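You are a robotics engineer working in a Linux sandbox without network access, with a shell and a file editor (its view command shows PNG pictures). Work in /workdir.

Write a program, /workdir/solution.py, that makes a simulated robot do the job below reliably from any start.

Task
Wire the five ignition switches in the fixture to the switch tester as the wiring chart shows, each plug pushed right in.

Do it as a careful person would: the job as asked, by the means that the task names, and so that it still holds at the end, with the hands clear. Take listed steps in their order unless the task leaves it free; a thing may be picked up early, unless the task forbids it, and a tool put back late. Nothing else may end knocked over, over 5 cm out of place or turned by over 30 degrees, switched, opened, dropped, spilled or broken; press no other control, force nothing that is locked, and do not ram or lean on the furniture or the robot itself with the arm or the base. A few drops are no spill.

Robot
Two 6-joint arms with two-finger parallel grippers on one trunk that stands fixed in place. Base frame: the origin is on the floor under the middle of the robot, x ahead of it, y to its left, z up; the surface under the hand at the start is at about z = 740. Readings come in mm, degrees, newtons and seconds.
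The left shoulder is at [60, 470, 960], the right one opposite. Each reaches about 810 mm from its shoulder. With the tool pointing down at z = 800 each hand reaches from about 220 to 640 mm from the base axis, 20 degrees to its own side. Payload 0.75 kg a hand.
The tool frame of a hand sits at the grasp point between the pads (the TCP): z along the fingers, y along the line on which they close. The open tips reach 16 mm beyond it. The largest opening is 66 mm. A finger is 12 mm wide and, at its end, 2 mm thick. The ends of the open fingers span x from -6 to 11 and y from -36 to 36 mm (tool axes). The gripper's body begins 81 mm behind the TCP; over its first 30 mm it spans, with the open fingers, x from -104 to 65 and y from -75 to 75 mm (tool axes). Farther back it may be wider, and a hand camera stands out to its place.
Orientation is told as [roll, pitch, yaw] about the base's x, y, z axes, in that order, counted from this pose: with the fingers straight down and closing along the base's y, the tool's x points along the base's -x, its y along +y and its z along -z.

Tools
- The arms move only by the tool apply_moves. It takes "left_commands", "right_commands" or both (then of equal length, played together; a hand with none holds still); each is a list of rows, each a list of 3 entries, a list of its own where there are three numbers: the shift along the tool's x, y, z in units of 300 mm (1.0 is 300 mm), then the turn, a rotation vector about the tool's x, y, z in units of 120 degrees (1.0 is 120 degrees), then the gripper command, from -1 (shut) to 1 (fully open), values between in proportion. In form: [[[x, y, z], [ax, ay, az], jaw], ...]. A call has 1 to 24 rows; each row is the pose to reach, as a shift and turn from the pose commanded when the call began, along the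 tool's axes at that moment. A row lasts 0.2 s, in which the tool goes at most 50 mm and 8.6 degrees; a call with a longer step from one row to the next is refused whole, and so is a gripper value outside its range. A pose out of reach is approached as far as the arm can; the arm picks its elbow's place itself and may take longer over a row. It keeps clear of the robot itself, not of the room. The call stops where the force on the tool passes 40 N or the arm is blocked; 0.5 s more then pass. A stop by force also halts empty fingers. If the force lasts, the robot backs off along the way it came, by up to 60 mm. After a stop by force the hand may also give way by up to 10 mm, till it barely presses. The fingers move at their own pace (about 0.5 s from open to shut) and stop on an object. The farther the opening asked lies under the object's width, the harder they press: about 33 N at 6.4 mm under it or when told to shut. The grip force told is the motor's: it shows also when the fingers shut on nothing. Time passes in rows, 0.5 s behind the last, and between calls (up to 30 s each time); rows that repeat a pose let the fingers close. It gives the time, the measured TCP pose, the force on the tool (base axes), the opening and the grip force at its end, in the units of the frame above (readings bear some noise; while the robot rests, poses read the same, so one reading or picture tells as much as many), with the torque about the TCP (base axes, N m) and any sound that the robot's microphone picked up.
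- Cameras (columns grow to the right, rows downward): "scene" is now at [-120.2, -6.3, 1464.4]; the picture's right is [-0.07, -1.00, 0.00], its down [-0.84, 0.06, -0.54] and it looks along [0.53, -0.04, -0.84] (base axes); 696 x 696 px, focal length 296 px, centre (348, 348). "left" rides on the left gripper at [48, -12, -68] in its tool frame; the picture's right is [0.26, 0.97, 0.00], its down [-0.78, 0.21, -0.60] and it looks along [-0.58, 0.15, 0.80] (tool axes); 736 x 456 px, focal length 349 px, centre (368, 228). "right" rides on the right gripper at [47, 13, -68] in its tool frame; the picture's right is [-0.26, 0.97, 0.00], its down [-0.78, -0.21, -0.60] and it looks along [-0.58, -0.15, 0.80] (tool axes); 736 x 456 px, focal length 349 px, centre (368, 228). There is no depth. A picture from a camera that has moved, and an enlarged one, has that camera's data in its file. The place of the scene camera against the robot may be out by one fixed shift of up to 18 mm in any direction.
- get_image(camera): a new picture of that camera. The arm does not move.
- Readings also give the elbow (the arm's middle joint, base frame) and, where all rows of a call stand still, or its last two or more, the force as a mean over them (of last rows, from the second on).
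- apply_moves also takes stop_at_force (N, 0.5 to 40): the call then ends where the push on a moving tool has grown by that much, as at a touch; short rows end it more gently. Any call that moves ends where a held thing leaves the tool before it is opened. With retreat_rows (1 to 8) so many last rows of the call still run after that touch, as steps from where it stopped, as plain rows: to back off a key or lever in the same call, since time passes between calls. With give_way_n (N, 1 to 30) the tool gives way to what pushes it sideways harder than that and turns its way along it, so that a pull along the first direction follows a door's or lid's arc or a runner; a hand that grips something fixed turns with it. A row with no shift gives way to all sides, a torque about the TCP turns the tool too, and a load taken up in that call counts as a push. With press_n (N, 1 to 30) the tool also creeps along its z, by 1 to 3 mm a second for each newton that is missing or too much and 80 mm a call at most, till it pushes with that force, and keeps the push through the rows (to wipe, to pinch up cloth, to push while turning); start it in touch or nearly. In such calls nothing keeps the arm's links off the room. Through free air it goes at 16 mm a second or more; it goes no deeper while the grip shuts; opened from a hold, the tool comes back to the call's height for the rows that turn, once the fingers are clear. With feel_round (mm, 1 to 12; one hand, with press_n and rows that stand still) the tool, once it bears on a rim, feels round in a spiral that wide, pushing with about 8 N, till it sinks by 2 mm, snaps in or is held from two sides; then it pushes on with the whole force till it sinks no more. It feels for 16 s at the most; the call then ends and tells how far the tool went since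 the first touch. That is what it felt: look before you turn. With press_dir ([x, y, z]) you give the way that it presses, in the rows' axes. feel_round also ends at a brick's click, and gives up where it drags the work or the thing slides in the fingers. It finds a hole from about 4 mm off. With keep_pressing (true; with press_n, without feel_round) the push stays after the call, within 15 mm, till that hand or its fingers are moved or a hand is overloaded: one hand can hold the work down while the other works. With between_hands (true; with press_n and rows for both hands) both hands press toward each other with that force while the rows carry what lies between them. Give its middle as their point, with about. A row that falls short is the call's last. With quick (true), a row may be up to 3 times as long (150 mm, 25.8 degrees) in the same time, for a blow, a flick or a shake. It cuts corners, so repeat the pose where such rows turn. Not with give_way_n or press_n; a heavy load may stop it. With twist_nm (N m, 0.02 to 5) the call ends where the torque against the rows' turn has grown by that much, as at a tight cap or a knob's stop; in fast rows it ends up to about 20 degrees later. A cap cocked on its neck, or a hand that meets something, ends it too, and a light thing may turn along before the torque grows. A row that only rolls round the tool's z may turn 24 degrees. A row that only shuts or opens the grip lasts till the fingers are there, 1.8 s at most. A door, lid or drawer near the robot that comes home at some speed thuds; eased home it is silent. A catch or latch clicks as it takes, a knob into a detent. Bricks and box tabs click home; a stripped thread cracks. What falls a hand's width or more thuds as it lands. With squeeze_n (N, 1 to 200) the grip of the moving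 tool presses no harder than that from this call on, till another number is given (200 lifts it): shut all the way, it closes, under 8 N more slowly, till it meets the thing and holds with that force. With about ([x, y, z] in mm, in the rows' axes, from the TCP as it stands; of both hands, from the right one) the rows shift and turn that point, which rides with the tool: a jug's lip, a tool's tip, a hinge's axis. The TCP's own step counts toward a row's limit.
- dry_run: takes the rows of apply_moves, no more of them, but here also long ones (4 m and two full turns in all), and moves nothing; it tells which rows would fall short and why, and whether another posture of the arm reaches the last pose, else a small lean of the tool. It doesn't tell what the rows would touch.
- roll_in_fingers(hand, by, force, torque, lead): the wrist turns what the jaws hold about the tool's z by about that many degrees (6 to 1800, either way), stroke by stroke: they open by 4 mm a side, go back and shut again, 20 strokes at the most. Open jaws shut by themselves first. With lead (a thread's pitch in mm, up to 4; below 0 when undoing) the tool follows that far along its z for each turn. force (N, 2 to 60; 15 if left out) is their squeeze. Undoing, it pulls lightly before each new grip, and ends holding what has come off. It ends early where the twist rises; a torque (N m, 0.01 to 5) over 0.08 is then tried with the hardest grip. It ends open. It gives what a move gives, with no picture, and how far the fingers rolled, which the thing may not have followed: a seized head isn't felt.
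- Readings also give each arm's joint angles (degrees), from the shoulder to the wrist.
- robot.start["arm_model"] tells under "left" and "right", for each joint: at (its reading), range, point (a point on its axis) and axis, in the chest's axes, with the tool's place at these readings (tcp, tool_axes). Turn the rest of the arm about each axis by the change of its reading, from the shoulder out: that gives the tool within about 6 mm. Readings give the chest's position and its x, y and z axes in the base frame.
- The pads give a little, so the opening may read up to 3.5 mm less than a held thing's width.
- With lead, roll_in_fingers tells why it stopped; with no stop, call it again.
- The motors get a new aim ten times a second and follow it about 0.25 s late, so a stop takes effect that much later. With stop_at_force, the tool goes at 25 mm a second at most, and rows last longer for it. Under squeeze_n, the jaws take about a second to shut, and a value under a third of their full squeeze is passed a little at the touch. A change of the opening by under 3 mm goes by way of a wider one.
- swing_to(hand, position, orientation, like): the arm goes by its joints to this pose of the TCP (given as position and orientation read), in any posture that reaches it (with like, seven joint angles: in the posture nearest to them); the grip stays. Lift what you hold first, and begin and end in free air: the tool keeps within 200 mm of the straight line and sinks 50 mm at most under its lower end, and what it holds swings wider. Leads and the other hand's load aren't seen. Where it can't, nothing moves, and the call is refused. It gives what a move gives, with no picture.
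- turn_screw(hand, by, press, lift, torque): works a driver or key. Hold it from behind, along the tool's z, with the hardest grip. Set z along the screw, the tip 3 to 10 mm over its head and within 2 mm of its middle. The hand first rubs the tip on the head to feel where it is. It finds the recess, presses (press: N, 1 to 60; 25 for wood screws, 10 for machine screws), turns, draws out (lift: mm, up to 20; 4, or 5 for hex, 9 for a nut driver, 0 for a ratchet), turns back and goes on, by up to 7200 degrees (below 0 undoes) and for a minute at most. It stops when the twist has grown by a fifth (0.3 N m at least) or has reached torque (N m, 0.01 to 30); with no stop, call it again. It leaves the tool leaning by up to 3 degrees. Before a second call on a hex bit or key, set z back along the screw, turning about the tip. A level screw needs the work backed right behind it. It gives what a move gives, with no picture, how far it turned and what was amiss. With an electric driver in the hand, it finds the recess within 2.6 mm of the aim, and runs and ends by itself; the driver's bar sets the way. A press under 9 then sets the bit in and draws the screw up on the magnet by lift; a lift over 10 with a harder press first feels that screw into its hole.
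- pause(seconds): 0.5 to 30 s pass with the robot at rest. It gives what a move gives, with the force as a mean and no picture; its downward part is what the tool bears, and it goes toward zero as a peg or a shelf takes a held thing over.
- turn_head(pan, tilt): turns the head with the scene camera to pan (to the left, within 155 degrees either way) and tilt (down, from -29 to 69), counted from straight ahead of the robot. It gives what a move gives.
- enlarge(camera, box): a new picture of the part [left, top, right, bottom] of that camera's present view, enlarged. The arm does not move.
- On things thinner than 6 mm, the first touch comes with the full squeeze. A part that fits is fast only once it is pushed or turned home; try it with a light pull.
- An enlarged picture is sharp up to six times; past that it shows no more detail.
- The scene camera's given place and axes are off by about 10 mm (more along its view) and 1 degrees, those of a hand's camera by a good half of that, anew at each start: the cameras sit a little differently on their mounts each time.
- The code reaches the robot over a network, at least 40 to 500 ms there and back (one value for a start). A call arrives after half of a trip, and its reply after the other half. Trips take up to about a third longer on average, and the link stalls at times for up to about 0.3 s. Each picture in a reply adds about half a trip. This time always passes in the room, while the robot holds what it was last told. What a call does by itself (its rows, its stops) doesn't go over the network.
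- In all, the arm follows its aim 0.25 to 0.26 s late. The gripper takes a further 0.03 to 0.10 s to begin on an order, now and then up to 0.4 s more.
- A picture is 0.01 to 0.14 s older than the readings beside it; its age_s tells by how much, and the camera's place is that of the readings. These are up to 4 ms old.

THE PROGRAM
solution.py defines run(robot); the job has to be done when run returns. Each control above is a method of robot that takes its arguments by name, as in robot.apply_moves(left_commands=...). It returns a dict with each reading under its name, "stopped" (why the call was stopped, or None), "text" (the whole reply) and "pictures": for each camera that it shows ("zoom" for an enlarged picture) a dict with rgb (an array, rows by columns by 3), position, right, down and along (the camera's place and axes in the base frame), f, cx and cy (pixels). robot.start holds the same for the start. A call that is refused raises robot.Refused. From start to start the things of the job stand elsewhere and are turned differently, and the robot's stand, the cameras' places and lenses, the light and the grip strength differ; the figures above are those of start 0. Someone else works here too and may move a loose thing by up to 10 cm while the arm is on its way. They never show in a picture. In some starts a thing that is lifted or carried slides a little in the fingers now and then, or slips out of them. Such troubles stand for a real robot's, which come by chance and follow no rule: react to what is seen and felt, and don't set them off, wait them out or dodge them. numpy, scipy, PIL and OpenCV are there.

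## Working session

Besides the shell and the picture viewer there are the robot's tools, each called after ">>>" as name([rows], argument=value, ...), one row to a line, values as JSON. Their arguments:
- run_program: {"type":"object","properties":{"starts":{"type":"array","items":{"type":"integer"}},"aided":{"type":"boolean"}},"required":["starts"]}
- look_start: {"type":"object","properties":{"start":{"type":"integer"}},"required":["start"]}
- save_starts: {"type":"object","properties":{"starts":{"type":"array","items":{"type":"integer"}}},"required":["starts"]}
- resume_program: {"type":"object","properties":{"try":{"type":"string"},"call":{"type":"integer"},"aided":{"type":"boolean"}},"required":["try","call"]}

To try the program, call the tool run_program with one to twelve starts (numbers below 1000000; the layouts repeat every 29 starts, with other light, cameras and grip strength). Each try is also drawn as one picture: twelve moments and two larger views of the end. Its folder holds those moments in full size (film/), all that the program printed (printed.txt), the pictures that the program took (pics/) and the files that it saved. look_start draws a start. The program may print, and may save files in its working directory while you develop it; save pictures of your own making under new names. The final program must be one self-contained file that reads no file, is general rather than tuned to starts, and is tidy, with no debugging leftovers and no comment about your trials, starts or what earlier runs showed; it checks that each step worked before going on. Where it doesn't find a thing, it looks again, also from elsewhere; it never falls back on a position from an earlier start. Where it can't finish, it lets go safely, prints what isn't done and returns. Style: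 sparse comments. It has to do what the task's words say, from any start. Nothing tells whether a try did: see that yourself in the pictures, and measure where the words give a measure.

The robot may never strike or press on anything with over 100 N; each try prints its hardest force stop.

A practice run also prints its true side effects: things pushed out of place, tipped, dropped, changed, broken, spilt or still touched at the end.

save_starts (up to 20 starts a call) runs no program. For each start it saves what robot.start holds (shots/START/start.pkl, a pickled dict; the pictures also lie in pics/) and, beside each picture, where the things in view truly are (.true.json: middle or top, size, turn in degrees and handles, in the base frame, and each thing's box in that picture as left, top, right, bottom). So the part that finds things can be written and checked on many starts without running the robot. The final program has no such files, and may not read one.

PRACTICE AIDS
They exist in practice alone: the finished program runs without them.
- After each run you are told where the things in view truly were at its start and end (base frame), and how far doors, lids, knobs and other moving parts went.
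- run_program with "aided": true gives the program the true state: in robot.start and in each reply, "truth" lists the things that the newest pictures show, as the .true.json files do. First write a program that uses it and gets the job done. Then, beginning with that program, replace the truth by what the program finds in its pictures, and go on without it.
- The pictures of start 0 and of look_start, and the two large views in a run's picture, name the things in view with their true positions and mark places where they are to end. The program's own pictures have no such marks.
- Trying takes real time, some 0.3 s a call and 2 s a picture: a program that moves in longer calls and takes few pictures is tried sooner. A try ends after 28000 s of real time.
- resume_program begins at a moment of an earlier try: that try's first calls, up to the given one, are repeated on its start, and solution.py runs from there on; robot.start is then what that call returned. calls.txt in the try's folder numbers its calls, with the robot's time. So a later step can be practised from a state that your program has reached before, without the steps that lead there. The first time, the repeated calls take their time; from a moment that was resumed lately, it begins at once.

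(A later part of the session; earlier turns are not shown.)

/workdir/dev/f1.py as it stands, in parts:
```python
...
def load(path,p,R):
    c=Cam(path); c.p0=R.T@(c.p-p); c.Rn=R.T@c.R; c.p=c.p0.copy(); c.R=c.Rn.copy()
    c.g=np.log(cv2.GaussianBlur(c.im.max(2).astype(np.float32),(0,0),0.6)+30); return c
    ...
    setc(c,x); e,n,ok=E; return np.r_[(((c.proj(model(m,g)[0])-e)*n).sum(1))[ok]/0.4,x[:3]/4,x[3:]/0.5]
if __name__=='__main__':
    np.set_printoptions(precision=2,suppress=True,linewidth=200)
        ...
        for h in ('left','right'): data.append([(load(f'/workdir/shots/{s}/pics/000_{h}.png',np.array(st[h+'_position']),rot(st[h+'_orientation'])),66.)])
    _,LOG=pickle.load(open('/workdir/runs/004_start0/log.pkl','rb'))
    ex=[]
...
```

View /workdir/view/a.png

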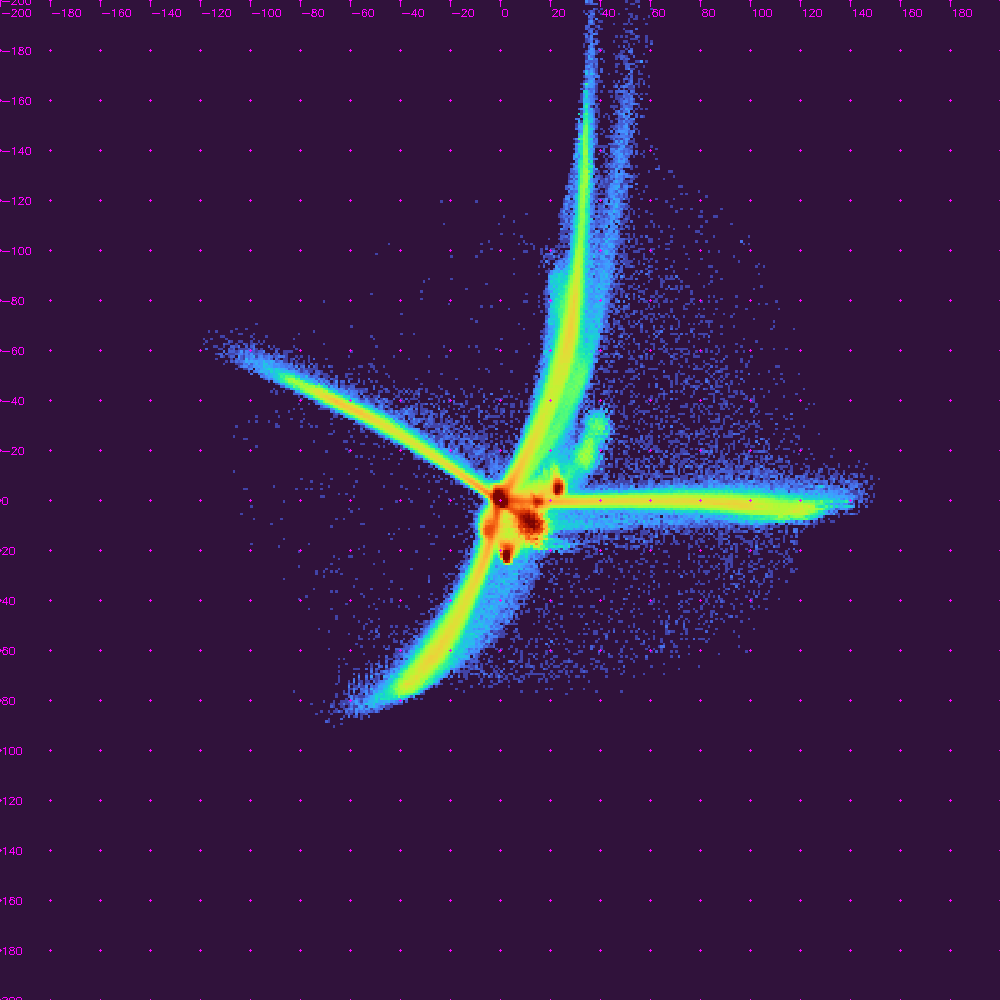

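```bash
cd /workdir/dev; mkdir -p parts; cat > parts/a_base.py <<'E'
"""Wires the five switches to the tester as the chart shows, one plug at a time."""
import itertools

import cv2
import numpy as np
from numpy.linalg import inv, norm
from scipy import ndimage
from scipy.optimize import least_squares, linear_sum_assignment
from scipy.spatial.transform import Rotation

TABLE = 740.0
X, Y, Z = np.eye(3)
DOWN = np.diag([-1.0, 1.0, -1.0])

# Plug frame: origin in the middle of the body, x toward the pin, z up.
BODY = np.array([13.0, 6.5, 6.5])
ROUNDING = 1.2
PIN_TIP = 23.0
LYING = TABLE + BODY[2]

# Panel frame: origin at the middle socket, x into the box, y to the left, z up.
SOCKET_Z = 780.0
SOCKETS = np.array([[0.0, y, 0.0] for y in (100, 50, 0, -50, -100)])
RING, DISC, DISC_OFFSET = 3.6, 8.97, np.array([0.26, 0.0, 1.9])

# log(red/green) and log(blue/green), relative to the bench top.
COLOURS = {"red": (1.15, 0.03), "yellow": (0.33, -1.3), "green": (-0.7, -0.42),
           "blue": (-0.35, 0.7), "white": (0.13, 0.11)}


class Trouble(Exception):
    """A step did not work out and has to be tried afresh."""


# ---------------------------------------------------------------- geometry

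def turn(degrees):
    return Rotation.from_rotvec(np.asarray(degrees, float), degrees=True).as_matrix()


def angles(rotation):
    return Rotation.from_matrix(rotation).as_rotvec(degrees=True)


def pose(point=(0, 0, 0), rotation=np.eye(3)):
    result = np.eye(4)
    result[:3, :3], result[:3, 3] = rotation, point
    return result


def place(frame, points):
    return np.asarray(points, float) @ frame[:3, :3].T + frame[:3, 3]


def shifted(frame, shift):
    return pose(shift) @ frame


def heading(frame):
    return np.degrees(np.arctan2(frame[1, 0], frame[0, 0]))


def unit(vectors):
    return vectors / np.maximum(norm(vectors, axis=-1, keepdims=True), 1e-9)


def ramp(value, low, high):
    return np.clip((value - low) / (high - low), 0, 1)


def grid(*axes):
    return np.stack(np.meshgrid(*axes, indexing="ij"), -1).reshape(-1, len(axes)).astype(float)


def in_fingers(points, gap, slack):
    """Tells which points of the tool frame lie in one of the tapered fingers."""
    up = 16 - points[..., 2]
    side = np.abs(points[..., 1]) - gap / 2
    return ((up > -slack) & (side > 0) & (side < 2.5 + 0.43 * np.clip(up, 0, 48) + slack)
            & (points[..., 0] > -1.4 - 0.36 * up - slack) & (points[..., 0] < 8.3 + 0.25 * up + slack))


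E
cat > parts/b_view.py <<'E'
# ---------------------------------------------------------------- pictures

def camera_pose(picture):
    axes = np.array([picture[key] for key in ("right", "down", "along")]).T
    return pose(picture["position"], Rotation.from_matrix(axes).as_matrix())


def log_chroma(rgb):
    logs = np.log(cv2.GaussianBlur(rgb, (0, 0), 0.8) + 4)
    return logs[..., [0, 2]] - logs[..., [1]]


def bench_tint(picture):
    """The commonest greenish colour in a picture, which serves as white balance."""
    rgb = picture["rgb"].astype(np.float32)
    chroma = log_chroma(rgb)[rgb[..., 1] > 70]
    counts = np.histogram2d(*chroma.T, bins=60, range=[[-0.3, 0.0]] * 2)[0]
    peak = ndimage.gaussian_filter(counts, 3, mode="constant").argmax()
    return np.array(np.unravel_index(peak, counts.shape)) / 200 - 0.2975


class View:
    """A picture with its camera's pose: in the room, or in the tool frame for a hand camera."""

    def __init__(self, picture, camera, tint, gap=None):
        self.rgb = picture["rgb"].astype(np.float32)
        self.grey = self.rgb.mean(2)
        self.f, self.centre = picture["f"], np.array([picture["cx"], picture["cy"]])
        self.camera, self.tint, self.gap = camera, tint, gap
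        self.maps = {}

    @property
    def eye(self):
        return self.camera[:3, 3]

    def project(self, points):
        local = (np.asarray(points, float) - self.eye) @ self.camera[:3, :3]
        return self.centre + self.f * local[..., :2] / np.maximum(local[..., 2:], 1.0)

    def on_level(self, pixels, height):
        flat = (np.asarray(pixels, float) - self.centre) / self.f
        rays = np.concatenate([flat, np.ones_like(flat[..., :1])], -1) @ self.camera[:3, :3].T
        return self.eye + rays * (height - self.eye[2]) / rays[..., 2:]

    def scale(self, point):
        """Pixels per mm at a point."""
        return self.f / max((point - self.eye) @ self.camera[:3, 2], 1.0)

    def sees(self, points, slack=1.0):
        pixels = self.project(points)
        seen = np.all((pixels > 3) & (pixels < np.array(self.grey.shape[::-1]) - 3), -1)
        if self.gap is not None:
            rays = points - self.eye
            reach = np.minimum(norm(rays, axis=-1, keepdims=True) - 1.5, 125)
            for part in np.linspace(0.15, 1, 44):
                seen &= ~in_fingers(self.eye + unit(rays) * reach * part, self.gap, slack)
        return seen

    def likeness(self, colour):
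        """For each pixel, from 0 to 1, how much it looks like a lead of that colour."""
        if colour not in self.maps:
            chroma = log_chroma(self.rgb) - self.tint.astype(np.float32)
            wanted = np.array(COLOURS[colour], np.float32)
            if colour == "white":
                like = ramp(norm(chroma - wanted, axis=2), 0.12, 0.05) * ramp(self.grey, 50, 75)
            else:
                along = chroma @ unit(wanted)
                across = np.abs(chroma @ unit(wanted[::-1] * np.float32([1, -1])))
                like = (ramp(along / norm(wanted), 0.3, 0.55) * ramp(across - 0.3 * along, 0.1, 0)
                        * ramp(self.rgb.max(2), 15, 30))
            self.maps[colour] = like.astype(np.float32)
        return self.maps[colour]


def sample(image, pixels, order=1):
    where = [pixels[..., 1] - 0.5, pixels[..., 0] - 0.5]
    return ndimage.map_coordinates(image, where, order=order, mode="nearest")


def peaks(response, offsets):
    """The place and the height of each row's peak; a peak at a row's end has no height."""
    rows = np.arange(len(response))
    best = response.argmax(1)
    inner = np.clip(best, 1, response.shape[1] - 2)
    a, b, c = (response[rows, inner + k] for k in (-1, 0, 1))
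    fraction = np.clip(0.5 * (a - c) / np.minimum(a - 2 * b + c, -1e-9), -0.5, 0.5)
    return offsets[inner] + fraction * (offsets[1] - offsets[0]), np.where(best == inner, b, 0.0)


def fit_edges(view, start, prior, spread, measure, widths, pivot=np.zeros(3)):
    """Moves a model till its edges lie on those of the picture.

    measure(pose, width) gives model points, the edge pixels found for them, their normals and
    their tolerances in pixels. Returns the pose and which of the last points agree with it.
    """
    def posed(x):
        return prior @ pose(pivot + x[:3], turn(x[3:])) @ pose(-pivot)

    offset = pose(-pivot) @ inv(prior) @ start @ pose(pivot)
    x = np.r_[offset[:3, 3], angles(offset[:3, :3])]
    stiffness = 1 / np.square(np.asarray(spread, float))
    for width in widths:
        points, pixels, normals, tolerance = measure(posed(x), width)

        def misfit(x):
            return ((view.project(place(posed(x), points)) - pixels) * normals).sum(1) / tolerance

        for _ in range(6):
            error = misfit(x)
            slope = np.array([(misfit(x + step) - error) / 0.01 for step in np.eye(6) * 0.01]).T
            weighted = slope.T / (1 + (error / max(1.0, 2.5 * width)) ** 2)
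            x = x - np.linalg.solve(weighted @ slope + np.diag(stiffness), weighted @ error + stiffness * x)
    return posed(x), points[np.abs(misfit(x)) < 2]


def image_normals(view, points, along, outward):
    """Unit normals, in the picture, of edges that run along given ways through given points."""
    pixels = view.project(points)
    normals = unit(view.project(points + 0.01 * along) - pixels)[:, ::-1] * [1, -1]
    side = ((view.project(points + 0.01 * outward) - pixels) * normals).sum(1)
    return pixels, normals * np.sign(side)[:, None]


def find_fingers(view, gap):
    """Where the open fingers seem to be in the tool frame, or None."""
    points, along, outward = [], [], []
    for side in (-1, 1):
        front, back = np.array([[-1.38, side * (gap / 2 - 0.1), 15.85], [8.34, side * (gap / 2 - 0.1), 15.85]])
        for start, run in ((front, [-10.8, side * 3.0, -30]), (front, back - front),
                           (back + side * 2.47 * Y, [3.6, side * 7.74, -18])):
            for part in np.linspace(0.12, 0.88, 12):
                points.append(start + part * np.array(run))
                along.append(run)
                outward.append(points[-1] - [3, side * (gap / 2 + 1.5), 6])
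    points, along, outward = map(np.array, (points, along, outward))
    bright = cv2.GaussianBlur(view.rgb.max(2), (0, 0), 0.6) + 30

    steps = np.arange(-14, 14.1)
    shifts = grid(steps, steps, steps[::2]) @ view.camera[:3, :3].T
    normals = 3 * image_normals(view, points, along, outward)[1]
    pixels = view.project(points + shifts[:, None])
    soft = np.log(cv2.GaussianBlur(bright, (0, 0), 1.5))
    contrast = np.minimum(sample(soft, pixels + normals, 0) - sample(soft, pixels - normals, 0), 0.6)

    def measure(frame, width):
        pixels, normals = image_normals(view, place(frame, points), along, outward)
        offsets = np.linspace(-1, 1, 49) * (width * 4 + 2)
        profile = sample(bright, pixels[:, None] + offsets[:, None] * normals[:, None])
        step = offsets[1] - offsets[0]
        found, height = peaks(ndimage.gaussian_filter1d(profile, 0.8 / step, order=1, mode="nearest"), offsets)
        good = height / step > 4
        return points[good], (pixels + found[:, None] * normals)[good], normals[good], 0.4

    frame, agree = fit_edges(view, pose(shifts[contrast.mean(1).argmax()]), np.eye(4), [5] * 3 + [0.3] * 3,
                             measure, (2, 1, 0.4), view.eye)
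    both = min((agree[:, 1] > 0).sum(), (agree[:, 1] < 0).sum())
    return frame if both >= 24 else None


E
cat > parts/c_plug.py <<'E'
# ---------------------------------------------------------------- plugs

CORNERS = grid((-1, 1), (-1, 1), (-1, 1)) * (BODY - ROUNDING)


def sleeve_radius(x):
    return np.interp(x, (-23.01, -23, -13), (2.4, 3.0, 4.0))


def in_plug(points, slack):
    x, radial = points[..., 0], norm(points[..., 1:], axis=-1)
    return (np.all(np.abs(points) < BODY + slack, -1) | ((x < 0) & (x > -45) & (radial < sleeve_radius(x) + slack))
            | ((x > 0) & (x < PIN_TIP + slack) & (radial < 2.9 + slack)))


def plug_outline(eye, spacing):
    """Points, tangents and outward normals of a plug's coloured outline, seen from eye (plug frame)."""
    ahead = unit(-eye)
    right = unit(np.cross(ahead, [0.3, 0.9, 0.1]))
    rays = CORNERS - eye
    flat = np.c_[rays @ right, rays @ np.cross(ahead, right)] / (rays @ ahead)[:, None]
    hull = cv2.convexHull(flat.astype(np.float32) * 1000, returnPoints=False).ravel()
    points, along, outward = [], [], []
    for a, b in zip(CORNERS[hull], CORNERS[np.roll(hull, 1)]):
        normal = unit(np.cross(a - eye, b - eye))
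        normal *= np.sign(normal @ a)
        count = max(2, int(norm(np.cross(b - a, ahead)) / spacing))
        for part in (np.arange(count) + 0.5) / count:
            points.append(a + part * (b - a) + ROUNDING * normal)
            along.append(b - a)
            outward.append(normal)
    for side in (-1, 1):
        normal = side * unit(np.cross(X, eye))
        for x in np.arange(-21.5, -13.5, spacing):
            points.append(x * X + sleeve_radius(x) * normal)
            along.append(X + 0.1 * normal)
            outward.append(normal)
    points, along, outward = map(np.array, (points, along, outward))
    beside = points + 1.2 * outward
    rays = beside[:, None] + np.arange(-30, 30.0)[:, None] * unit(beside - eye)[:, None]
    rays[..., 0] = np.where(rays[..., 0] > BODY[0] + 1, 99, rays[..., 0])
    free = ~in_plug(rays, 0.0).any(1)
    return points[free], along[free], outward[free]


def search_plug(view, colour, frames, shifts):
    """The best of the given poses and shifts for a plug of that colour, and its score."""
    like = view.likeness(colour)
    best = (-1.0, frames[0])
    for frame in frames:
        edge, _, outward = plug_outline(place(inv(frame), view.eye), 2.0)
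        tail = grid(np.arange(-29, -13, 3), [0], [0])
        inside = place(frame, np.r_[edge - 1.8 * outward, grid((-8, 0, 8), (-3, 3), [0]), tail, tail])
        outside = place(frame, np.r_[edge + 2.0 * outward])
        if view.gap is not None and len(shifts) < 400:
            inside, outside = (p[view.sees(p)] for p in (inside, outside))
        if min(len(inside), len(outside)) < 8:
            continue
        score = (sample(like, view.project(inside + shifts[:, None]), 0).mean(1)
                 - sample(like, view.project(outside + shifts[:, None]), 0).mean(1))
        if score.max() > best[0]:
            best = (score.max(), shifted(frame, shifts[score.argmax()]))
    return best


def fit_plug(view, colour, start, prior, spread):
    """The plug's pose from its outline, and how many mm of that outline were found."""
    like = view.likeness(colour)
    scale = view.scale(start[:3, 3])
    spacing = 0.5

    def measure(frame, width):
        points, along, outward = plug_outline(place(inv(frame), view.eye), spacing)
        seen = view.sees(place(frame, points), 1.2)
        points, along, outward = points[seen], along[seen], outward[seen]
        pixels, normals = image_normals(view, place(frame, points), along @ frame[:3, :3].T, outward @ frame[:3, :3].T)
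        offsets = np.arange(-(width * scale + 4), width * scale + 4, 0.5)
        line = pixels[:, None] + offsets[:, None] * normals[:, None]
        change = norm([ndimage.gaussian_filter1d(sample(view.rgb[..., k], line), 2, order=1, mode="nearest")
                       for k in range(3)], axis=0)
        span = max(2.0, 0.35 * scale) * normals[:, None]
        leaves = np.clip(sample(like, line - span) - sample(like, line + span), 0, 1)
        found, height = peaks(np.sqrt(change) * leaves, offsets)
        good = height > 0.45
        return points[good], (pixels + found[:, None] * normals)[good], normals[good], max(0.15 * scale, 0.4)

    frame, agree = fit_edges(view, start, prior, spread, measure, (2.5, 1.5, 0.8, 0.4))
    return frame, len(agree) * spacing


def plugs_on_bench(view, colour):
    """All that looks like a lying plug of that colour in a view of the room: (score, pose), best first."""
    cells = grid(np.arange(170, 660, 1.5), np.arange(-640, 640, 1.5), [LYING])
    like = sample(view.likeness(colour), view.project(cells)) * view.sees(cells)
    like = like.reshape(len(np.unique(cells[:, 0])), -1)
    thick = ndimage.gaussian_filter(like, 3.5)
    blobs = (thick == ndimage.maximum_filter(thick, 13)) & (thick > 0.5) & (ndimage.uniform_filter(like, 31) < 0.6)
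    shifts = grid(np.arange(-6, 6.1, 1.5), np.arange(-6, 6.1, 1.5), [0])
    found = []
    for centre in cells[blobs.ravel()][np.argsort(-thick[blobs])[:12]]:
        score, frame = search_plug(view, colour, [pose(centre, turn(a * Z)) for a in range(0, 360, 20)], shifts)
        frames = [frame @ pose(rotation=turn(a * Z)) for a in range(-12, 13, 4)]
        score, frame = search_plug(view, colour, frames, shifts / 3)
        if score > 0.45:
            found.append((score, frame))
    return sorted(found, key=lambda item: -item[0])


E
cat > parts/d_panel.py <<'E'
# ---------------------------------------------------------------- panels and chart

def face_points(left, top, width, height, per_mm):
    """A grid over a panel's face, as seen from the front."""
    rows, columns = np.mgrid[:int(height * per_mm), :int(width * per_mm)] / per_mm
    return np.dstack([np.full_like(rows, DISC_OFFSET[0]), left - columns, top - rows])


def detail(image):
    logs = np.log(image + 20)
    return np.tanh(8 * (cv2.GaussianBlur(logs, (0, 0), 1.0) - cv2.GaussianBlur(logs, (0, 0), 3.0)))


def find_rings(view):
    """Pixels of the light socket rings in a view of the room."""
    offsets = np.arange(-12, 13) / 2
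    template = np.exp(-((np.hypot(*np.meshgrid(offsets, offsets)) - RING) / 0.6) ** 2).astype(np.float32)
    middle = view.on_level(np.array(view.grey.shape[::-1]) / 2, SOCKET_Z)
    points = face_points(200, 130, 400, 260, 2) + middle
    pixels = view.project(points)
    match = cv2.matchTemplate(sample(view.grey, pixels), template, cv2.TM_CCOEFF_NORMED)
    contrast = cv2.matchTemplate(sample(view.grey, pixels), template - template.mean(), cv2.TM_CCORR)
    hits = (match == ndimage.maximum_filter(match, 21)) & (match > 0.5) & (contrast > 200)
    return pixels[12:-12, 12:-12][hits & view.sees(points[12:-12, 12:-12])]


def socket_rows(spots):
    """Poses of the rows of five evenly spaced spots that face the robot."""
    rows = []
    for a, b in itertools.permutations(spots, 2):
        if 185 < norm(a - b) < 215 and a[1] - b[1] > 160:
            misses = [norm(spots - (a + (b - a) * k / 4), axis=1).min() for k in (1, 2, 3)]
            frame = pose((a + b) / 2, turn(np.degrees(np.arctan2(b[0] - a[0], a[1] - b[1])) * Z))
            if sorted(misses)[1] < 4 and all(norm(frame[:3, 3] - row[:3, 3]) > 100 for row in rows):
                rows.append(frame)
    return rows


class Panel:
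    """The front of the fixture or the tester: five sockets, each under its label."""

    def __init__(self, frame):
        self.frame = frame
        self.taken = set()
        around = np.radians(np.arange(0, 360, 10))
        self.spokes = np.c_[0 * around, np.cos(around), np.sin(around)]
        self.label_edges = np.zeros((0, 3)), np.zeros((0, 3))
        self.labels = self.template = self.light = None

    def learn(self, view, frame):
        """Takes the look of the face and the outlines of its labels from a clear view."""
        face = sample(view.grey, view.project(place(frame, face_points(125, 32, 250, 44, 2))))
        self.template = detail(face)
        self.light = np.median(face[:40]) > 1.8 * np.median(face[64:68, 34:466][:, np.arange(432) % 100 < 6])
        self.labels, edges, normals = [], [], []
        for socket in SOCKETS:
            points = face_points(11, 32, 22, 19.5, 5) + socket
            patch = ndimage.gaussian_filter(sample(view.grey, view.project(place(frame, points))), 1.0)
            low, high = np.percentile(patch, (4, 96))
            self.light = np.median(patch) > (low + high) / 2
            ink = (patch > (low + high) / 2) != self.light
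            self.labels.append(ink)
            down, right = np.gradient(patch)
            slope = np.hypot(down, right) + 1e-6
            rim = ink & ~ndimage.binary_erosion(ink) & view.sees(place(frame, points), 3.0)
            brighter = np.dstack([0 * slope, -right / slope, -down / slope])
            exact = points + brighter * (((low + high) / 2 - patch) / slope / 5).clip(-0.3, 0.3)[..., None]
            edges.append(exact[rim][::4])
            normals.append(brighter[rim][::4])
        self.label_edges = np.concatenate(edges), np.concatenate(normals)

    def search(self, view, frame, reach, hidden):
        """Slides the learnt face over the picture; returns the pose that matches best."""
        points = face_points(125 + reach, 32 + reach, 250 + 2 * reach, 44 + 2 * reach, 2)
        coarse = place(frame, points[::4, ::4])
        seen = (view.sees(coarse, 2.0) & ~hidden(coarse)).astype(np.float32)
        seen = cv2.erode(cv2.resize(seen, points.shape[1::-1]), np.ones((5, 5)))
        template = self.template.copy()
        for index in self.taken:
            template[40:, 25 + 100 * index:75 + 100 * index] = 0
        centre = place(inv(frame), coarse[seen[::4, ::4] > 0.5]).mean(0) if seen.any() else np.zeros(3)
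        best = (-np.inf, frame)
        for scale, roll in itertools.product(np.arange(-2.5, 2.6) * 0.035, np.arange(-6, 6.1, 2)):
            trial = shifted(frame, (place(frame, centre) - view.eye) * scale) @ pose(centre, turn(roll * X)) @ pose(-centre)
            pixels = (view.project(place(trial, points)) - 0.5).astype(np.float32)
            face = cv2.remap(view.grey, pixels, None, cv2.INTER_LINEAR, borderMode=cv2.BORDER_REPLICATE)
            match = cv2.matchTemplate(detail(face) * seen, template, cv2.TM_CCORR)
            _, score, _, (column, row) = cv2.minMaxLoc(match)
            if score > best[0]:
                best = (score, trial @ pose([0, reach - column / 2, reach - row / 2]))
        return best[1]

    def fit(self, view, start, prior, spread, pivot=np.zeros(3), hidden=None, labels=True):
        """The face's pose from rings, discs and labels, and the model points that were found."""
        free = [socket for index, socket in enumerate(SOCKETS) if index not in self.taken]
        rings = [socket + RING * self.spokes for socket in free]
        discs = [socket + DISC_OFFSET + DISC * self.spokes for socket in free]
        edges, normals = self.label_edges if labels else (np.zeros((0, 3)), np.zeros((0, 3)))
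        model = np.concatenate(rings + discs + [edges])
        outward = np.concatenate([self.spokes] * (2 * len(free)) + [normals])
        is_ring = np.arange(len(model)) < len(free) * len(self.spokes)

        def measure(frame, width):
            points, ways = place(frame, model), outward @ frame[:3, :3].T
            pixels, normals = image_normals(view, points, np.cross(frame[:3, 0], ways), ways)
            scale = view.f / norm(points - view.eye, axis=1).mean()
            offsets = np.arange(-(width * scale + 3), width * scale + 3, 0.4)
            profile = sample(view.grey, pixels[:, None] + offsets[:, None] * normals[:, None])
            blur = max(0.8, 0.2 * scale) / 0.4
            step = ndimage.gaussian_filter1d(profile, blur, order=1, mode="nearest") * blur
            ridge = -ndimage.gaussian_filter1d(profile, blur, order=2, mode="nearest", truncate=6) * blur ** 2
            found, height = peaks(np.where(is_ring[:, None], ridge, step), offsets)
            good = (height > 2.0) & view.sees(points, 1.5)
            if hidden:
                good &= ~hidden(points)
            return model[good], (pixels + found[:, None] * normals)[good], normals[good], max(0.15 * scale, 0.35)

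        return fit_edges(view, start, prior, spread, measure, (2.0, 1.2, 0.6, 0.35), pivot)


def glyph_shape(ink):
    rows, columns = np.nonzero(ink)
    ink = ink[rows.min():rows.max() + 1, columns.min():columns.max() + 1].astype(np.float32)
    shape = cv2.GaussianBlur(cv2.resize(ink, (20, 24), interpolation=cv2.INTER_AREA), (0, 0), 1.0).ravel()
    return unit(shape - shape.mean())


def read_chart(view, fixture, tester):
    """For each colour, its socket on the fixture and on the tester; None if the chart can't be read."""
    bars = {}
    for colour in COLOURS:
        if colour == "white":
            continue
        parts, count = ndimage.label(ndimage.binary_closing(view.likeness(colour) > 0.5, iterations=2))
        for box, index in zip(ndimage.find_objects(parts), range(1, count + 1)):
            pixels = np.argwhere(parts[box] == index)[:, ::-1] + [box[1].start, box[0].start]
            length = np.ptp(pixels[:, 0])
            if length < 100 or not 0.02 < len(pixels) / length ** 2 < 0.1:
                continue
            line = np.polyfit(*pixels.T, 1)
            ends = np.array([[x, np.polyval(line, x)] for x in (pixels[:, 0].min(), pixels[:, 0].max())])
            if view.on_level(ends.mean(0), TABLE)[0] > tester.frame[0, 3] + 90:
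                bars[colour] = ends
    if len(bars) < 4:
        return None

    # Straighten the chart: the bars become 200 px long and their rows 32 px apart.
    order = sorted(bars, key=lambda colour: bars[colour][0, 1])
    ends = np.array([bars[colour] for colour in order])
    gaps = np.diff(ends[:, :, 1].mean(1))
    rows = np.r_[0, np.cumsum(np.round(gaps / gaps.min()))].astype(int)
    goal = np.array([[[60, 64 + 32 * row], [260, 64 + 32 * row]] for row in rows], float)
    warp = cv2.findHomography(ends.reshape(-1, 2), goal.reshape(-1, 2) * 2)[0]
    chart = cv2.warpPerspective(view.grey, warp, (640, 480), borderMode=cv2.BORDER_REPLICATE)
    ink = chart < 0.6 * ndimage.maximum_filter(ndimage.uniform_filter(chart, 5), 41)
    parts, count = ndimage.label(ink)
    glyphs = [{}, {}]
    for box, index in zip(ndimage.find_objects(parts), range(1, count + 1)):
        height, width = (side.stop - side.start for side in box)
        y, x = ((side.stop + side.start) / 4 for side in box)
        if 36 < height < 64 and 12 < width < 70 and (12 < x < 55 or 265 < x < 308):
            glyphs[int(x > 160)][int(round((y - 60) / 32))] = glyph_shape(parts[box] == index)
    rows = list(rows + 0)
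    rows = [row + 0 for row in rows]
    lines = sorted(glyphs[0].keys() & glyphs[1].keys())
    spare = [row for row in lines if row not in rows]
    if len(lines) != 5 or len(spare) != 1:
        return None

    sockets = []
    for column, panel in zip(glyphs, (fixture, tester)):
        match = np.array([[column[row] @ glyph_shape(label) for label in panel.labels] for row in rows + spare])
        chosen = linear_sum_assignment(-match)[1]
        if match[range(5), chosen].min() < 0.5:
            return None
        sockets.append(chosen.tolist())
    return dict(zip(order + ["white"], zip(*sockets)))


E
cat > parts/e_arm.py <<'E'
# ---------------------------------------------------------------- arms

JOINTS = [0, 1, 3, 4, 5, 6]
# A joint moves only once its command is this many degrees past the middle of its dead band.
FRICTION = np.array([0.28, 0.78, 0.3, 0.2, 0.2, 0.28])
SAG = np.array([0.0, -0.3, 0.0, 0.0, 0.0, 0.0])
OPEN = 66.0


class Arm:
    """One arm. Poses given to it are true poses in the room; the cameras tell how the readings differ."""

    def __init__(self, robot, side):
        self.robot, self.side = robot, side
        self.sign = 1 if side == "left" else -1
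        start, model = robot.start, robot.start["arm_model"][side]
        chest = pose(start["chest position"], Rotation.from_matrix(np.array(start["chest axes"]).T).as_matrix())
        self.zero, self.range = np.array(model["at"])[JOINTS], np.array(model["range"])[JOINTS]
        self.axes = unit(np.array(model["axis"])[JOINTS]) @ chest[:3, :3].T
        self.pivots = place(chest, np.array(model["point"])[JOINTS])
        self.rest = chest @ pose(model["tcp"], Rotation.from_matrix(np.array(model["tool_axes"]).T).as_matrix())
        self.offset, self.twist = np.zeros(3), np.eye(3)
        self.opening = OPEN
        self.take_readings(start)
        self.slack = np.zeros(6)
        self.aim = self.joints.copy()
        picture = start["pictures"][side]
        self.mount = inv(self.reading) @ camera_pose(picture)
        self.tint = bench_tint(picture)

    def forward(self, joints):
        """The tool's pose as it would be read, and the Jacobian (mm and degrees for each degree)."""
        frame, axes, pivots = np.eye(4), [], []
        for axis, pivot, angle in zip(self.axes, self.pivots, joints - self.zero):
            axes.append(frame[:3, :3] @ axis)
            pivots.append(place(frame, pivot))
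            rotation = turn(axis * angle)
            frame = frame @ pose(pivot - rotation @ pivot, rotation)
        frame = frame @ self.rest
        return frame, np.r_[np.radians(np.cross(axes, frame[:3, 3] - np.array(pivots))).T, np.array(axes).T]

    def inverse(self, goal, joints):
        """Joint angles near the given ones for a pose as read; None where there are none."""
        weight = np.array([1, 1, 1, 3.0, 3, 3])
        for _ in range(40):
            frame, jacobian = self.forward(joints)
            error = np.r_[goal[:3, 3] - frame[:3, 3], angles(goal[:3, :3] @ frame[:3, :3].T)] * weight
            if norm(error) < 0.01:
                return joints
            jacobian = jacobian * weight[:, None]
            step = np.linalg.solve(jacobian.T @ jacobian + 1e-3 * np.eye(6), jacobian.T @ error)
            joints = joints + step * min(1.0, 20 / np.abs(step).max())
        return None

    def solve(self, goal):
        """Joint angles for a true pose, with the elbow up and the wrist bent down; None if out of reach."""
        goal = self.as_read(goal)
        reach = goal[:3, 3] - 200 * goal[:3, 2] - self.pivots[1]
        waist = -self.sign * np.degrees(np.arctan2(reach[1], reach[0]))
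        seed = np.array([waist, 30, 90, 0, 60, 0.0])
        seed[5] = -angles(self.forward(seed)[0][:3, :3].T @ goal[:3, :3]) @ self.rest[:3, :3].T @ -self.axes[5]
        joints = self.inverse(goal, seed)
        if joints is None:
            return None
        joints[5] = (joints[5] + 180) % 360 - 180
        return joints if joints[4] > 0 else None

    def room_to_spare(self, goal):
        """Degrees between a pose and the nearest joint limit or straight wrist or elbow."""
        joints = self.solve(goal)
        if joints is None:
            return -99.0
        return min((joints - self.range[:, 0]).min(), (self.range[:, 1] - joints).min(), joints[4] - 14, joints[2] - 20)

    def as_read(self, frame):
        return pose(frame[:3, 3] - self.offset, self.twist.T @ frame[:3, :3])

    @property
    def tool(self):
        return pose(self.reading[:3, 3] + self.offset, self.twist @ self.reading[:3, :3])

    def locate(self, tool):
        """Takes note of where the tool truly is."""
        self.offset = tool[:3, 3] - self.reading[:3, 3]
        self.twist = tool[:3, :3] @ self.reading[:3, :3].T

    def take_readings(self, reply):
        side = self.side
        rotation = Rotation.from_euler("xyz", reply[side + "_orientation"], degrees=True).as_matrix() @ DOWN
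        self.reading = pose(reply[side + "_position"], rotation)
        rounded = np.array(reply[side + "_joint angles"])[JOINTS]
        exact = self.inverse(self.reading, rounded)
        self.joints = rounded if exact is None else exact
        self.gap = reply[side + "_finger_gap"]
        self.force = np.array(reply[side + "_contact_force"])
        self.text = reply["text"]

    def play(self, aims, opening=None, **options):
        """Commands a series of joint aims. Opening is in mm; 0 grips."""
        self.opening = self.opening if opening is None else opening
        jaw = float(np.clip(2 * self.opening / OPEN - 1, -1, 1))
        for first in range(0, len(aims), 24):
            part = aims[first:first + 24]
            back = inv(self.forward(self.aim)[0])
            steps = [back @ self.forward(aim)[0] for aim in part]
            rows = [[(step[:3, 3] / 300).tolist(), (angles(step[:3, :3]) / 120).tolist(), jaw] for step in steps]
            reply = self.robot.apply_moves(**{self.side + "_commands": rows}, **options)
            self.take_readings(reply)
            self.aim = part[-1]
            if reply["stopped"] or "out of reach" in reply["text"]:
                self.aim, self.slack = self.joints.copy(), np.zeros(6)
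                raise Trouble(f"the {self.side} arm was stopped: {reply['stopped'] or 'out of reach'}")

    def aims_to(self, start, goal, pace):
        """Joint aims that take the TCP straight from one set of joint angles to another."""
        first, last = self.forward(start)[0], self.forward(goal)[0]
        count = int(np.ceil(max(norm(last[:3, 3] - first[:3, 3]) / pace, 0.01,
                                norm(angles(first[:3, :3].T @ last[:3, :3])) / 7.5, abs(goal[5] - start[5]) / 9)))
        while True:
            aims = []
            for part in np.arange(1, count + 1) / count:
                blend = start + part * (goal - start)
                wanted = pose(first[:3, 3] + part * (last[:3, 3] - first[:3, 3]), self.forward(blend)[0][:3, :3])
                aim = self.inverse(wanted, blend)
                aims.append(blend if aim is None else aim)
            frames = [first] + [self.forward(aim)[0] for aim in aims]
            steps = [inv(a) @ b for a, b in zip(frames, frames[1:])]
            if all(norm(step[:3, 3]) < 48 and norm(angles(step[:3, :3])) < 8.2 for step in steps):
                return aims
            count += 1 + count // 8

    def move(self, *goals, opening=None, pace=35.0, hold=0):
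        """Goes through true poses, leading each joint by what its friction will hold back."""
        began, aims, at, aim, slack = self.joints, [], self.joints, self.aim, self.slack
        for goal in goals:
            joints = self.solve(goal)
            if joints is None:
                raise Trouble(f"the {self.side} arm can't reach that far")
            way = joints - at
            slack = slack + (np.sign(way) - slack) * ramp(np.abs(way), 0.03, 0.15)
            began, at = at, joints
            aims += self.aims_to(aim, joints + SAG + slack * FRICTION, pace)
            aim = aims[-1]
        self.play(aims + aims[-1:] * hold, opening)
        moved = self.joints - began
        slack = np.clip((self.aim - self.joints - SAG) / FRICTION, -1, 1)
        self.slack = slack + (np.sign(moved) - slack) * ramp(np.abs(moved), 0.15, 0.4)
        self.aim = self.joints + SAG + self.slack * FRICTION

    def settle(self, goal, point, tolerance, tries=3):
        """Corrects the pose till a point of the tool frame is where it should be. Returns what is left."""
        for attempt in range(tries + 1):
            error = place(self.tool, point) - place(goal, point)
            if np.all(np.abs(error) < tolerance) or attempt == tries:
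                return error
            self.move(goal, pace=10.0)

    def set_opening(self, opening, rows=2):
        self.play([self.aim] * rows, opening)

    def look(self, around=None, half_height=0):
        """A picture from the hand; enlarged round a point of the tool frame if one is given."""
        if around is None:
            picture = self.robot.get_image(camera=self.side)["pictures"][self.side]
        else:
            whole = self.robot.start["pictures"][self.side]
            size = np.array(whole["rgb"].shape[1::-1])
            local = place(inv(self.mount), around)
            half = size / size[1] * half_height
            middle = np.clip([whole["cx"], whole["cy"]] + whole["f"] * local[:2] / local[2], half, size - half)
            box = np.r_[middle - half, middle + half].round().astype(int).tolist()
            picture = self.robot.enlarge(camera=self.side, box=box)["pictures"]["zoom"]
        return View(picture, self.mount, self.tint, self.gap)

    def calibrate(self, picture=None):
        """Finds how the camera sits on its mount from where the open fingers show."""
        view = self.look() if picture is None else View(picture, self.mount, self.tint)
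        fingers = find_fingers(view, OPEN)
        if fingers is not None:
            self.mount = inv(fingers) @ self.mount
        return fingers is not None


E
cat > build.sh <<'E'
cd /workdir/dev; cat parts/*.py > main.py
E
sh build.sh; cat > t1.py <<'E'
from main import *
import pickle,time
class R: pass
np.set_printoptions(precision=2,suppress=True,linewidth=200)
bad=0
for s in range(40):
    r=R(); r.start=pickle.load(open(f'/workdir/shots/{s}/start.pkl','rb'))
    o=[]
    for h in ('left','right'):
        a=Arm(r,h); m=a.mount.copy(); t=time.time(); ok=a.calibrate(r.start['pictures'][h]); o.append((ok,a.mount[:3,3]-m[:3,3],a.tint))
        if s==0:
            for yaw in (0,90,-90,170,-120):
                print(h,yaw,a.solve(pose([400,a.sign*200,760],turn([0,0,yaw])@turn([0,-25,0])@DOWN)))
    if s<4 or not (o[0][0] and o[1][0]): print(s,o,round(time.time()-t,2))
E
python3 t1.py
```

```text
left 0 [ 46.53  30.31 115.44 -48.56  24.11  89.64]
left 90 [ 46.16  45.57  82.87 -17.99  71.01 144.95]
left -90 [ 28.6   32.05 111.63  44.69  31.77 -99.07]
left 170 [  33.91   48.62   76.52   10.07   78.09 -160.23]
left -120 [  27.23   37.11  100.71   34.04   48.83 -117.05]
right 0 [ 46.56  30.35 115.33 -48.45  24.16  89.53]
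right 90 [ 28.67  32.07 111.56  44.66  31.77 -98.99]
right -90 [ 46.19  45.63  82.74 -17.99  71.09 144.94]
right 170 [  31.14   46.1    81.74   16.94   72.22 -146.99]
right -120 [ 41.92  49.29  75.11  -7.66  79.55 164.86]
0 [(True, array([  0.46,   0.26, -10.75]), array([-0.09, -0.14])), (True, array([-0.88, -0.51,  7.58]), array([-0.13, -0.12]))] 0.33
1 [(True, array([ 7.89, -3.23, -6.19]), array([-0.19, -0.05])), (True, array([-1.2 , -1.64,  8.13]), array([-0.14, -0.11]))] 0.36
2 [(True, array([-6.64,  0.44,  5.34]), array([-0.14, -0.1 ])), (True, array([ 3.72, -1.55, -2.05]), array([-0.14, -0.13]))] 0.32
3 [(True, array([-0.48, -2.45, -1.1 ]), array([-0.14, -0.1 ])), (True, array([ 3.42,  0.64, -9.06]), array([-0.11, -0.12]))] 0.32
```

```bash
cd /workdir/dev; df -h /workdir | tail -1; cat > parts/f_survey.py <<'E'
# ---------------------------------------------------------------- the workplace

TILT = 27.0


def tool_rotation(yaw=0.0, tilt=TILT, lean=0.0):
    """Fingers down, tilted toward the heading yaw, and leant about that heading."""
    return turn(yaw * Z) @ turn(lean * X) @ turn(-tilt * Y) @ DOWN


class Bench:
    """What the scene camera and a first look with each hand tell about the boxes, chart and plugs."""

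    def __init__(self, robot, arms):
        self.robot, self.arms = robot, arms
        self.picture = robot.start["pictures"]["scene"]
        self.tint = bench_tint(self.picture)
        self.correction = np.eye(4)
        self.panels = self.chart = None

    def look(self, centre, radius):
        whole = View(self.picture, camera_pose(self.picture) @ self.correction, self.tint)
        size = whole.grey.shape[0]
        half = min(size / 2, radius * whole.scale(np.array(centre, float)))
        middle = np.clip(whole.project(centre), half, size - half)
        box = np.r_[middle - half, middle + half].round().astype(int).tolist()
        picture = self.robot.enlarge(camera="scene", box=box)["pictures"]["zoom"]
        return View(picture, camera_pose(picture) @ self.correction, self.tint)

    def find_panels(self, ahead):
        spots = []
        for y in (230, 0, -230):
            view = self.look([ahead, y, SOCKET_Z], 175)
            spots += [spot for spot in view.on_level(find_rings(view), SOCKET_Z)
                      if all(norm(spot - other) > 10 for other in spots)]
        panels, sightings = [], []
        for frame in socket_rows(np.array(spots)):
            view, panel = self.look(frame[:3, 3] + 10 * Z, 150), Panel(frame)
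            rings = view.on_level(find_rings(view), SOCKET_Z)
            ends = [rings[norm(rings - end, axis=1).argmin()] for end in place(frame, SOCKETS[[0, -1]])]
            start = shifted(frame, (frame[:3, 3] - view.eye) * (200 / norm(ends[0] - ends[1]) - 1))
            seen, agree = panel.fit(view, start, start, [30, 30, 30, 1.5, 1.0, 1.5], labels=False)
            if len(agree) > 120:
                panel.learn(view, seen)
                panel.frame = pose(view.on_level(view.project(seen[:3, 3]), SOCKET_Z), turn(heading(seen) * Z))
                panels.append(panel)
                sightings.append((view, view.project(place(seen, SOCKETS))))
        if sorted(panel.light for panel in panels) != [False, True]:
            raise Trouble("the fixture and the tester were not found")
        order = np.argsort([panel.light for panel in panels])
        self.panels, self.sightings = [panels[k] for k in order], [sightings[k] for k in order]

    def arm_for(self, panel):
        return self.arms[int(panel.frame[1, 3] < np.mean([other.frame[1, 3] for other in self.panels]))]

    def inspect(self, panel):
        """Looks at a whole face with the hand; returns where that hand's readings put it, and the tool against it."""
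        arm = self.arm_for(panel)
        for back, height, tilt in ((115, 125, 38), (150, 150, 38), (95, 130, 45)):
            arm.move(panel.frame @ pose([-back, 0, height], tool_rotation(0, tilt)), opening=OPEN, hold=1)
            view = arm.look()
            prior = inv(arm.tool) @ panel.frame
            start = panel.search(view, prior, 45, lambda points: np.zeros(points.shape[:-1], bool))
            seen, agree = panel.fit(view, start, prior, [30, 30, 30, 4, 4, 4], place(inv(prior), [0, 0, 0]))
            if len(agree) > 0.6 * (360 + len(panel.label_edges[0])):
                seen, _ = panel.fit(view, seen, seen, [5, 5, 5, 2, 2, 2], labels=False)
                panel.learn(view, seen)
                level = pose(rotation=panel.frame[:3, :3] @ seen[:3, :3].T)
                return place(shifted(level, arm.reading[:3, 3]), seen[:3, 3]), inv(seen), arm.reading
        raise Trouble("a hand camera did not find the sockets")

    def align(self, spots):
        """Corrects the scene camera's pose so that it sees the sockets where the hands found them."""
        cameras = [view.camera @ inv(self.correction) for view, _ in self.sightings]

        def frames(x):
            return [pose([*part[:2], SOCKET_Z], turn(part[2] * Z)) for part in x[6:].reshape(2, 3)]

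        def misfit(x):
            errors = [x[:3] / 14, x[3:6] / 0.8]
            for (view, pixels), camera, frame, spot in zip(self.sightings, cameras, frames(x), spots):
                view.camera = camera @ pose(x[:3], turn(x[3:6]))
                errors += [(view.project(place(frame, SOCKETS)) - pixels).ravel() / 0.5, (frame[:2, 3] - spot[:2]) / 4]
            return np.concatenate(errors)

        x = least_squares(misfit, np.r_[np.zeros(6), spots[0][:2], 0, spots[1][:2], 0]).x
        self.correction = pose(x[:3], turn(x[3:6]))
        for panel, frame in zip(self.panels, frames(x)):
            panel.frame = frame

    def find_chart(self):
        middle = np.mean([panel.frame[:3, 3] for panel in self.panels], 0)
        for aside, radius in ((0, 270), (0, 380), (120, 280), (-120, 280)):
            self.chart = read_chart(self.look(middle + [190, aside, 150], radius), *self.panels)
            if self.chart:
                return
        raise Trouble("the chart could not be read")

    def survey(self):
        self.find_panels(500)
        self.find_chart()
        results = []
        for panel in self.panels:
            results.append(self.inspect(panel))
            park(self.arm_for(panel))
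        self.align([spot for spot, _, _ in results])
        for panel, (_, tool, reading) in zip(self.panels, results):
            tool = panel.frame @ tool
            panel.error = tool[:3, 3] - reading[:3, 3], tool[:3, :3] @ reading[:3, :3].T

    def overview(self):
        return [self.look([380, y, TABLE], 330) for y in (250, -250)]


def park(arm):
    arm.move(pose([290, 430 * arm.sign, 1000], tool_rotation(0, 10)), opening=OPEN, pace=45)


E
cat > hooks.py <<'E'
import sys,pickle,time,numpy as np
import main as M
LOG=[]; N=[2]; T=[0.]
def slim(v):
    if isinstance(v,M.View): return dict(view=v.tag,camera=v.camera.copy(),tint=v.tint,gap=v.gap,f=v.f,c=v.centre)
    if isinstance(v,M.Panel): return dict(panel={k:(set(x) if isinstance(x,set) else x) for k,x in v.__dict__.items() if k!='labels'})
    if callable(v): return None
    return v
def wrap(owner,name):
    f=getattr(owner,name)
    def g(*a,**k):
        args=[slim(x) for x in a]; r=f(*a,**k); LOG.append((name,args,{n:slim(x) for n,x in k.items()},r,T[0])); return r
    setattr(owner,name,g)
oi=M.View.__init__
def init(self,picture,*a,**k): oi(self,picture,*a,**k); self.tag=picture.get('tag')
M.View.__init__=init
for n in ('fit_plug','plugs_on_bench','read_chart','find_rings','find_fingers'): wrap(M,n)
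wrap(M.Panel,'fit')
class Spy:
    def __init__(s,r): s.r=r; s.start=r.start; s.Refused=r.Refused; s.n=0; s.last=r.start
    def __getattr__(s,name):
        f=getattr(s.r,name)
        def g(**k):
            r=f(**k); s.n+=1; s.last=r; T[0]=r.get('time',T[0])
            for p in r.get('pictures',{}).values(): N[0]+=1; p['tag']=N[0]
            LOG.append(('call',name,k,{a:b for a,b in r.items() if a!='pictures'},s.n))
            if 'time' in r:
                extra=[l for l in r['text'].split('\n') if not any(l.startswith(x) for x in ('time','left_','right_','chest','head')) and 'joints allow' not in l]
                if extra or r['stopped']: print('   !! call',s.n,'t',r['time'],r['stopped'],extra)
            return r
        return g
def save():
    pickle.dump(LOG,open('log.pkl','wb'))
np.set_printoptions(precision=1,suppress=True,linewidth=200)
E
cat > show.py <<'E'
import sys,pickle,glob,cv2,numpy as np
import main as M
from main import *
def load(run):
    D=glob.glob(f'/workdir/runs/{run}*')[0]; L=pickle.load(open(D+'/log.pkl','rb')); pics=sorted(glob.glob(D+'/pics/*.png')); return D,L,pics
def mkview(d,pics):
    rgb=cv2.imread(pics[d['view']])[...,::-1]; v=View(dict(rgb=rgb,f=d['f'],cx=d['c'][0],cy=d['c'][1]),d['camera'],d['tint'],d['gap']); v.name=pics[d['view']].split('/')[-1][:-4]; return v
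def mkpanel(d):
    p=Panel(np.eye(4)); p.__dict__.update(d['panel']); return p
def canvas(v,gamma=0.8): return np.ascontiguousarray((255*(v.rgb[...,::-1]/255)**gamma).astype(np.uint8))
def dots(im,v,P,col,r=0):
    for u in v.project(P).reshape(-1,2):
        if np.all(np.abs(u)<5000): cv2.circle(im,(int(u[0]),int(u[1])),r,col,-1)
def drawplug(im,v,fr,col=(255,0,255),r=1):
    P=plug_outline(place(inv(fr),v.eye),1.0)[0]; dots(im,v,place(fr,P),col,r); dots(im,v,place(fr,[[23,0,0]]),(0,255,255),r+1)
def fin(im,v,txt=''):
    if v.gap is not None or im.shape[0]==456: im=np.ascontiguousarray(im[::-1,::-1])
    cv2.putText(im,v.name+' '+txt,(4,18),0,0.6,(255,0,255),2); return im
def sheet(ims,out,cols=3,w=600):
    ims=[cv2.resize(i,(w,int(i.shape[0]*w/i.shape[1])),interpolation=cv2.INTER_AREA) for i in ims]
    rows=[]
    for k in range(0,len(ims),cols):
        r=ims[k:k+cols]; H=max(i.shape[0] for i in r); row=np.zeros((H,cols*w,3),np.uint8)
        for j,i in enumerate(r): row[:i.shape[0],j*w:(j+1)*w]=i
        rows.append(row)
    cv2.imwrite(out,np.vstack(rows))
def overlays(run,lo=0,hi=9999,kinds=('fit_plug','fit','plugs_on_bench')):
    D,L,pics=load(run); ims={}
    for name,a,k,r,t in L:
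        if name not in kinds: continue
        d=a[1] if name=='fit' else a[0]
        if d['view'] is None or not lo<=int(pics[d['view']].split('/')[-1].split('_')[0])<=hi: continue
        if d['view'] not in ims: v=mkview(d,pics); ims[d['view']]=[canvas(v),v,'']
        e=ims[d['view']]; im,v=e[:2]
        if name=='fit_plug': drawplug(im,v,r[0]); e[2]+=f' P{r[1]:.0f}'
        if name=='fit': dots(im,v,place(r[0],r[1]),(0,0,255)); e[2]+=f' S{len(r[1])}'
        if name=='plugs_on_bench':
            for sc,fr in r:
                u=v.project(place(fr,[[0,0,0],[35,0,0]])).astype(int); cv2.arrowedLine(im,tuple(u[0]),tuple(u[1]),(255,0,255),1); cv2.putText(im,f'{a[1][0]}{sc:.2f}',tuple(u[0]+[-10,-12]),0,0.5,(0,0,0),1)
    return [fin(*e) for e in ims.values()]
if __name__=='__main__':
    a=sys.argv; ims=overlays(a[1],int(a[2]),int(a[3]),*([a[6].split(',')] if len(a)>6 else []))
    sheet(ims,'/workdir/view/a.png',int(a[4]) if len(a)>4 else 3,int(a[5]) if len(a)>5 else 600); print(len(ims))
E
sh build.sh; cat > ../solution.py <<'E'
import sys; sys.path.insert(0,'/workdir/dev')
import hooks, traceback
from main import *
import main as M
def job(robot):
    arms=[Arm(robot,s) for s in ('left','right')]
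    for a in arms: print(a.calibrate(robot.start['pictures'][a.side])); park(a)
    b=Bench(robot,arms)
    try: b.survey()
    except Trouble as e: print('TROUBLE',e)
    print(b.chart)
    for p in b.panels: print(p.frame[:3,3],heading(p.frame),p.error[0],angles(p.error[1]))
    print(b.correction[:3,3],angles(b.correction[:3,:3]))
    vs=b.overview(); T=robot.start['truth']
    for c in COLOURS:
        for v in vs:
            for sc,fr in M.plugs_on_bench(v,c):
                t=np.array([x['centre'] for x in T if x['name']==c+' plug']); d=fr[:3,3]-t[norm(t-fr[:3,3],axis=1).argmin()]
                print(c,round(sc,2),fr[:3,3],round(heading(fr)),d)
def run(robot):
    try: job(hooks.Spy(robot))
    except Exception: traceback.print_exc(file=sys.stdout)
    hooks.save()
E
```

```text
/dev/vda        252G  1.6G   80G   2% /
```

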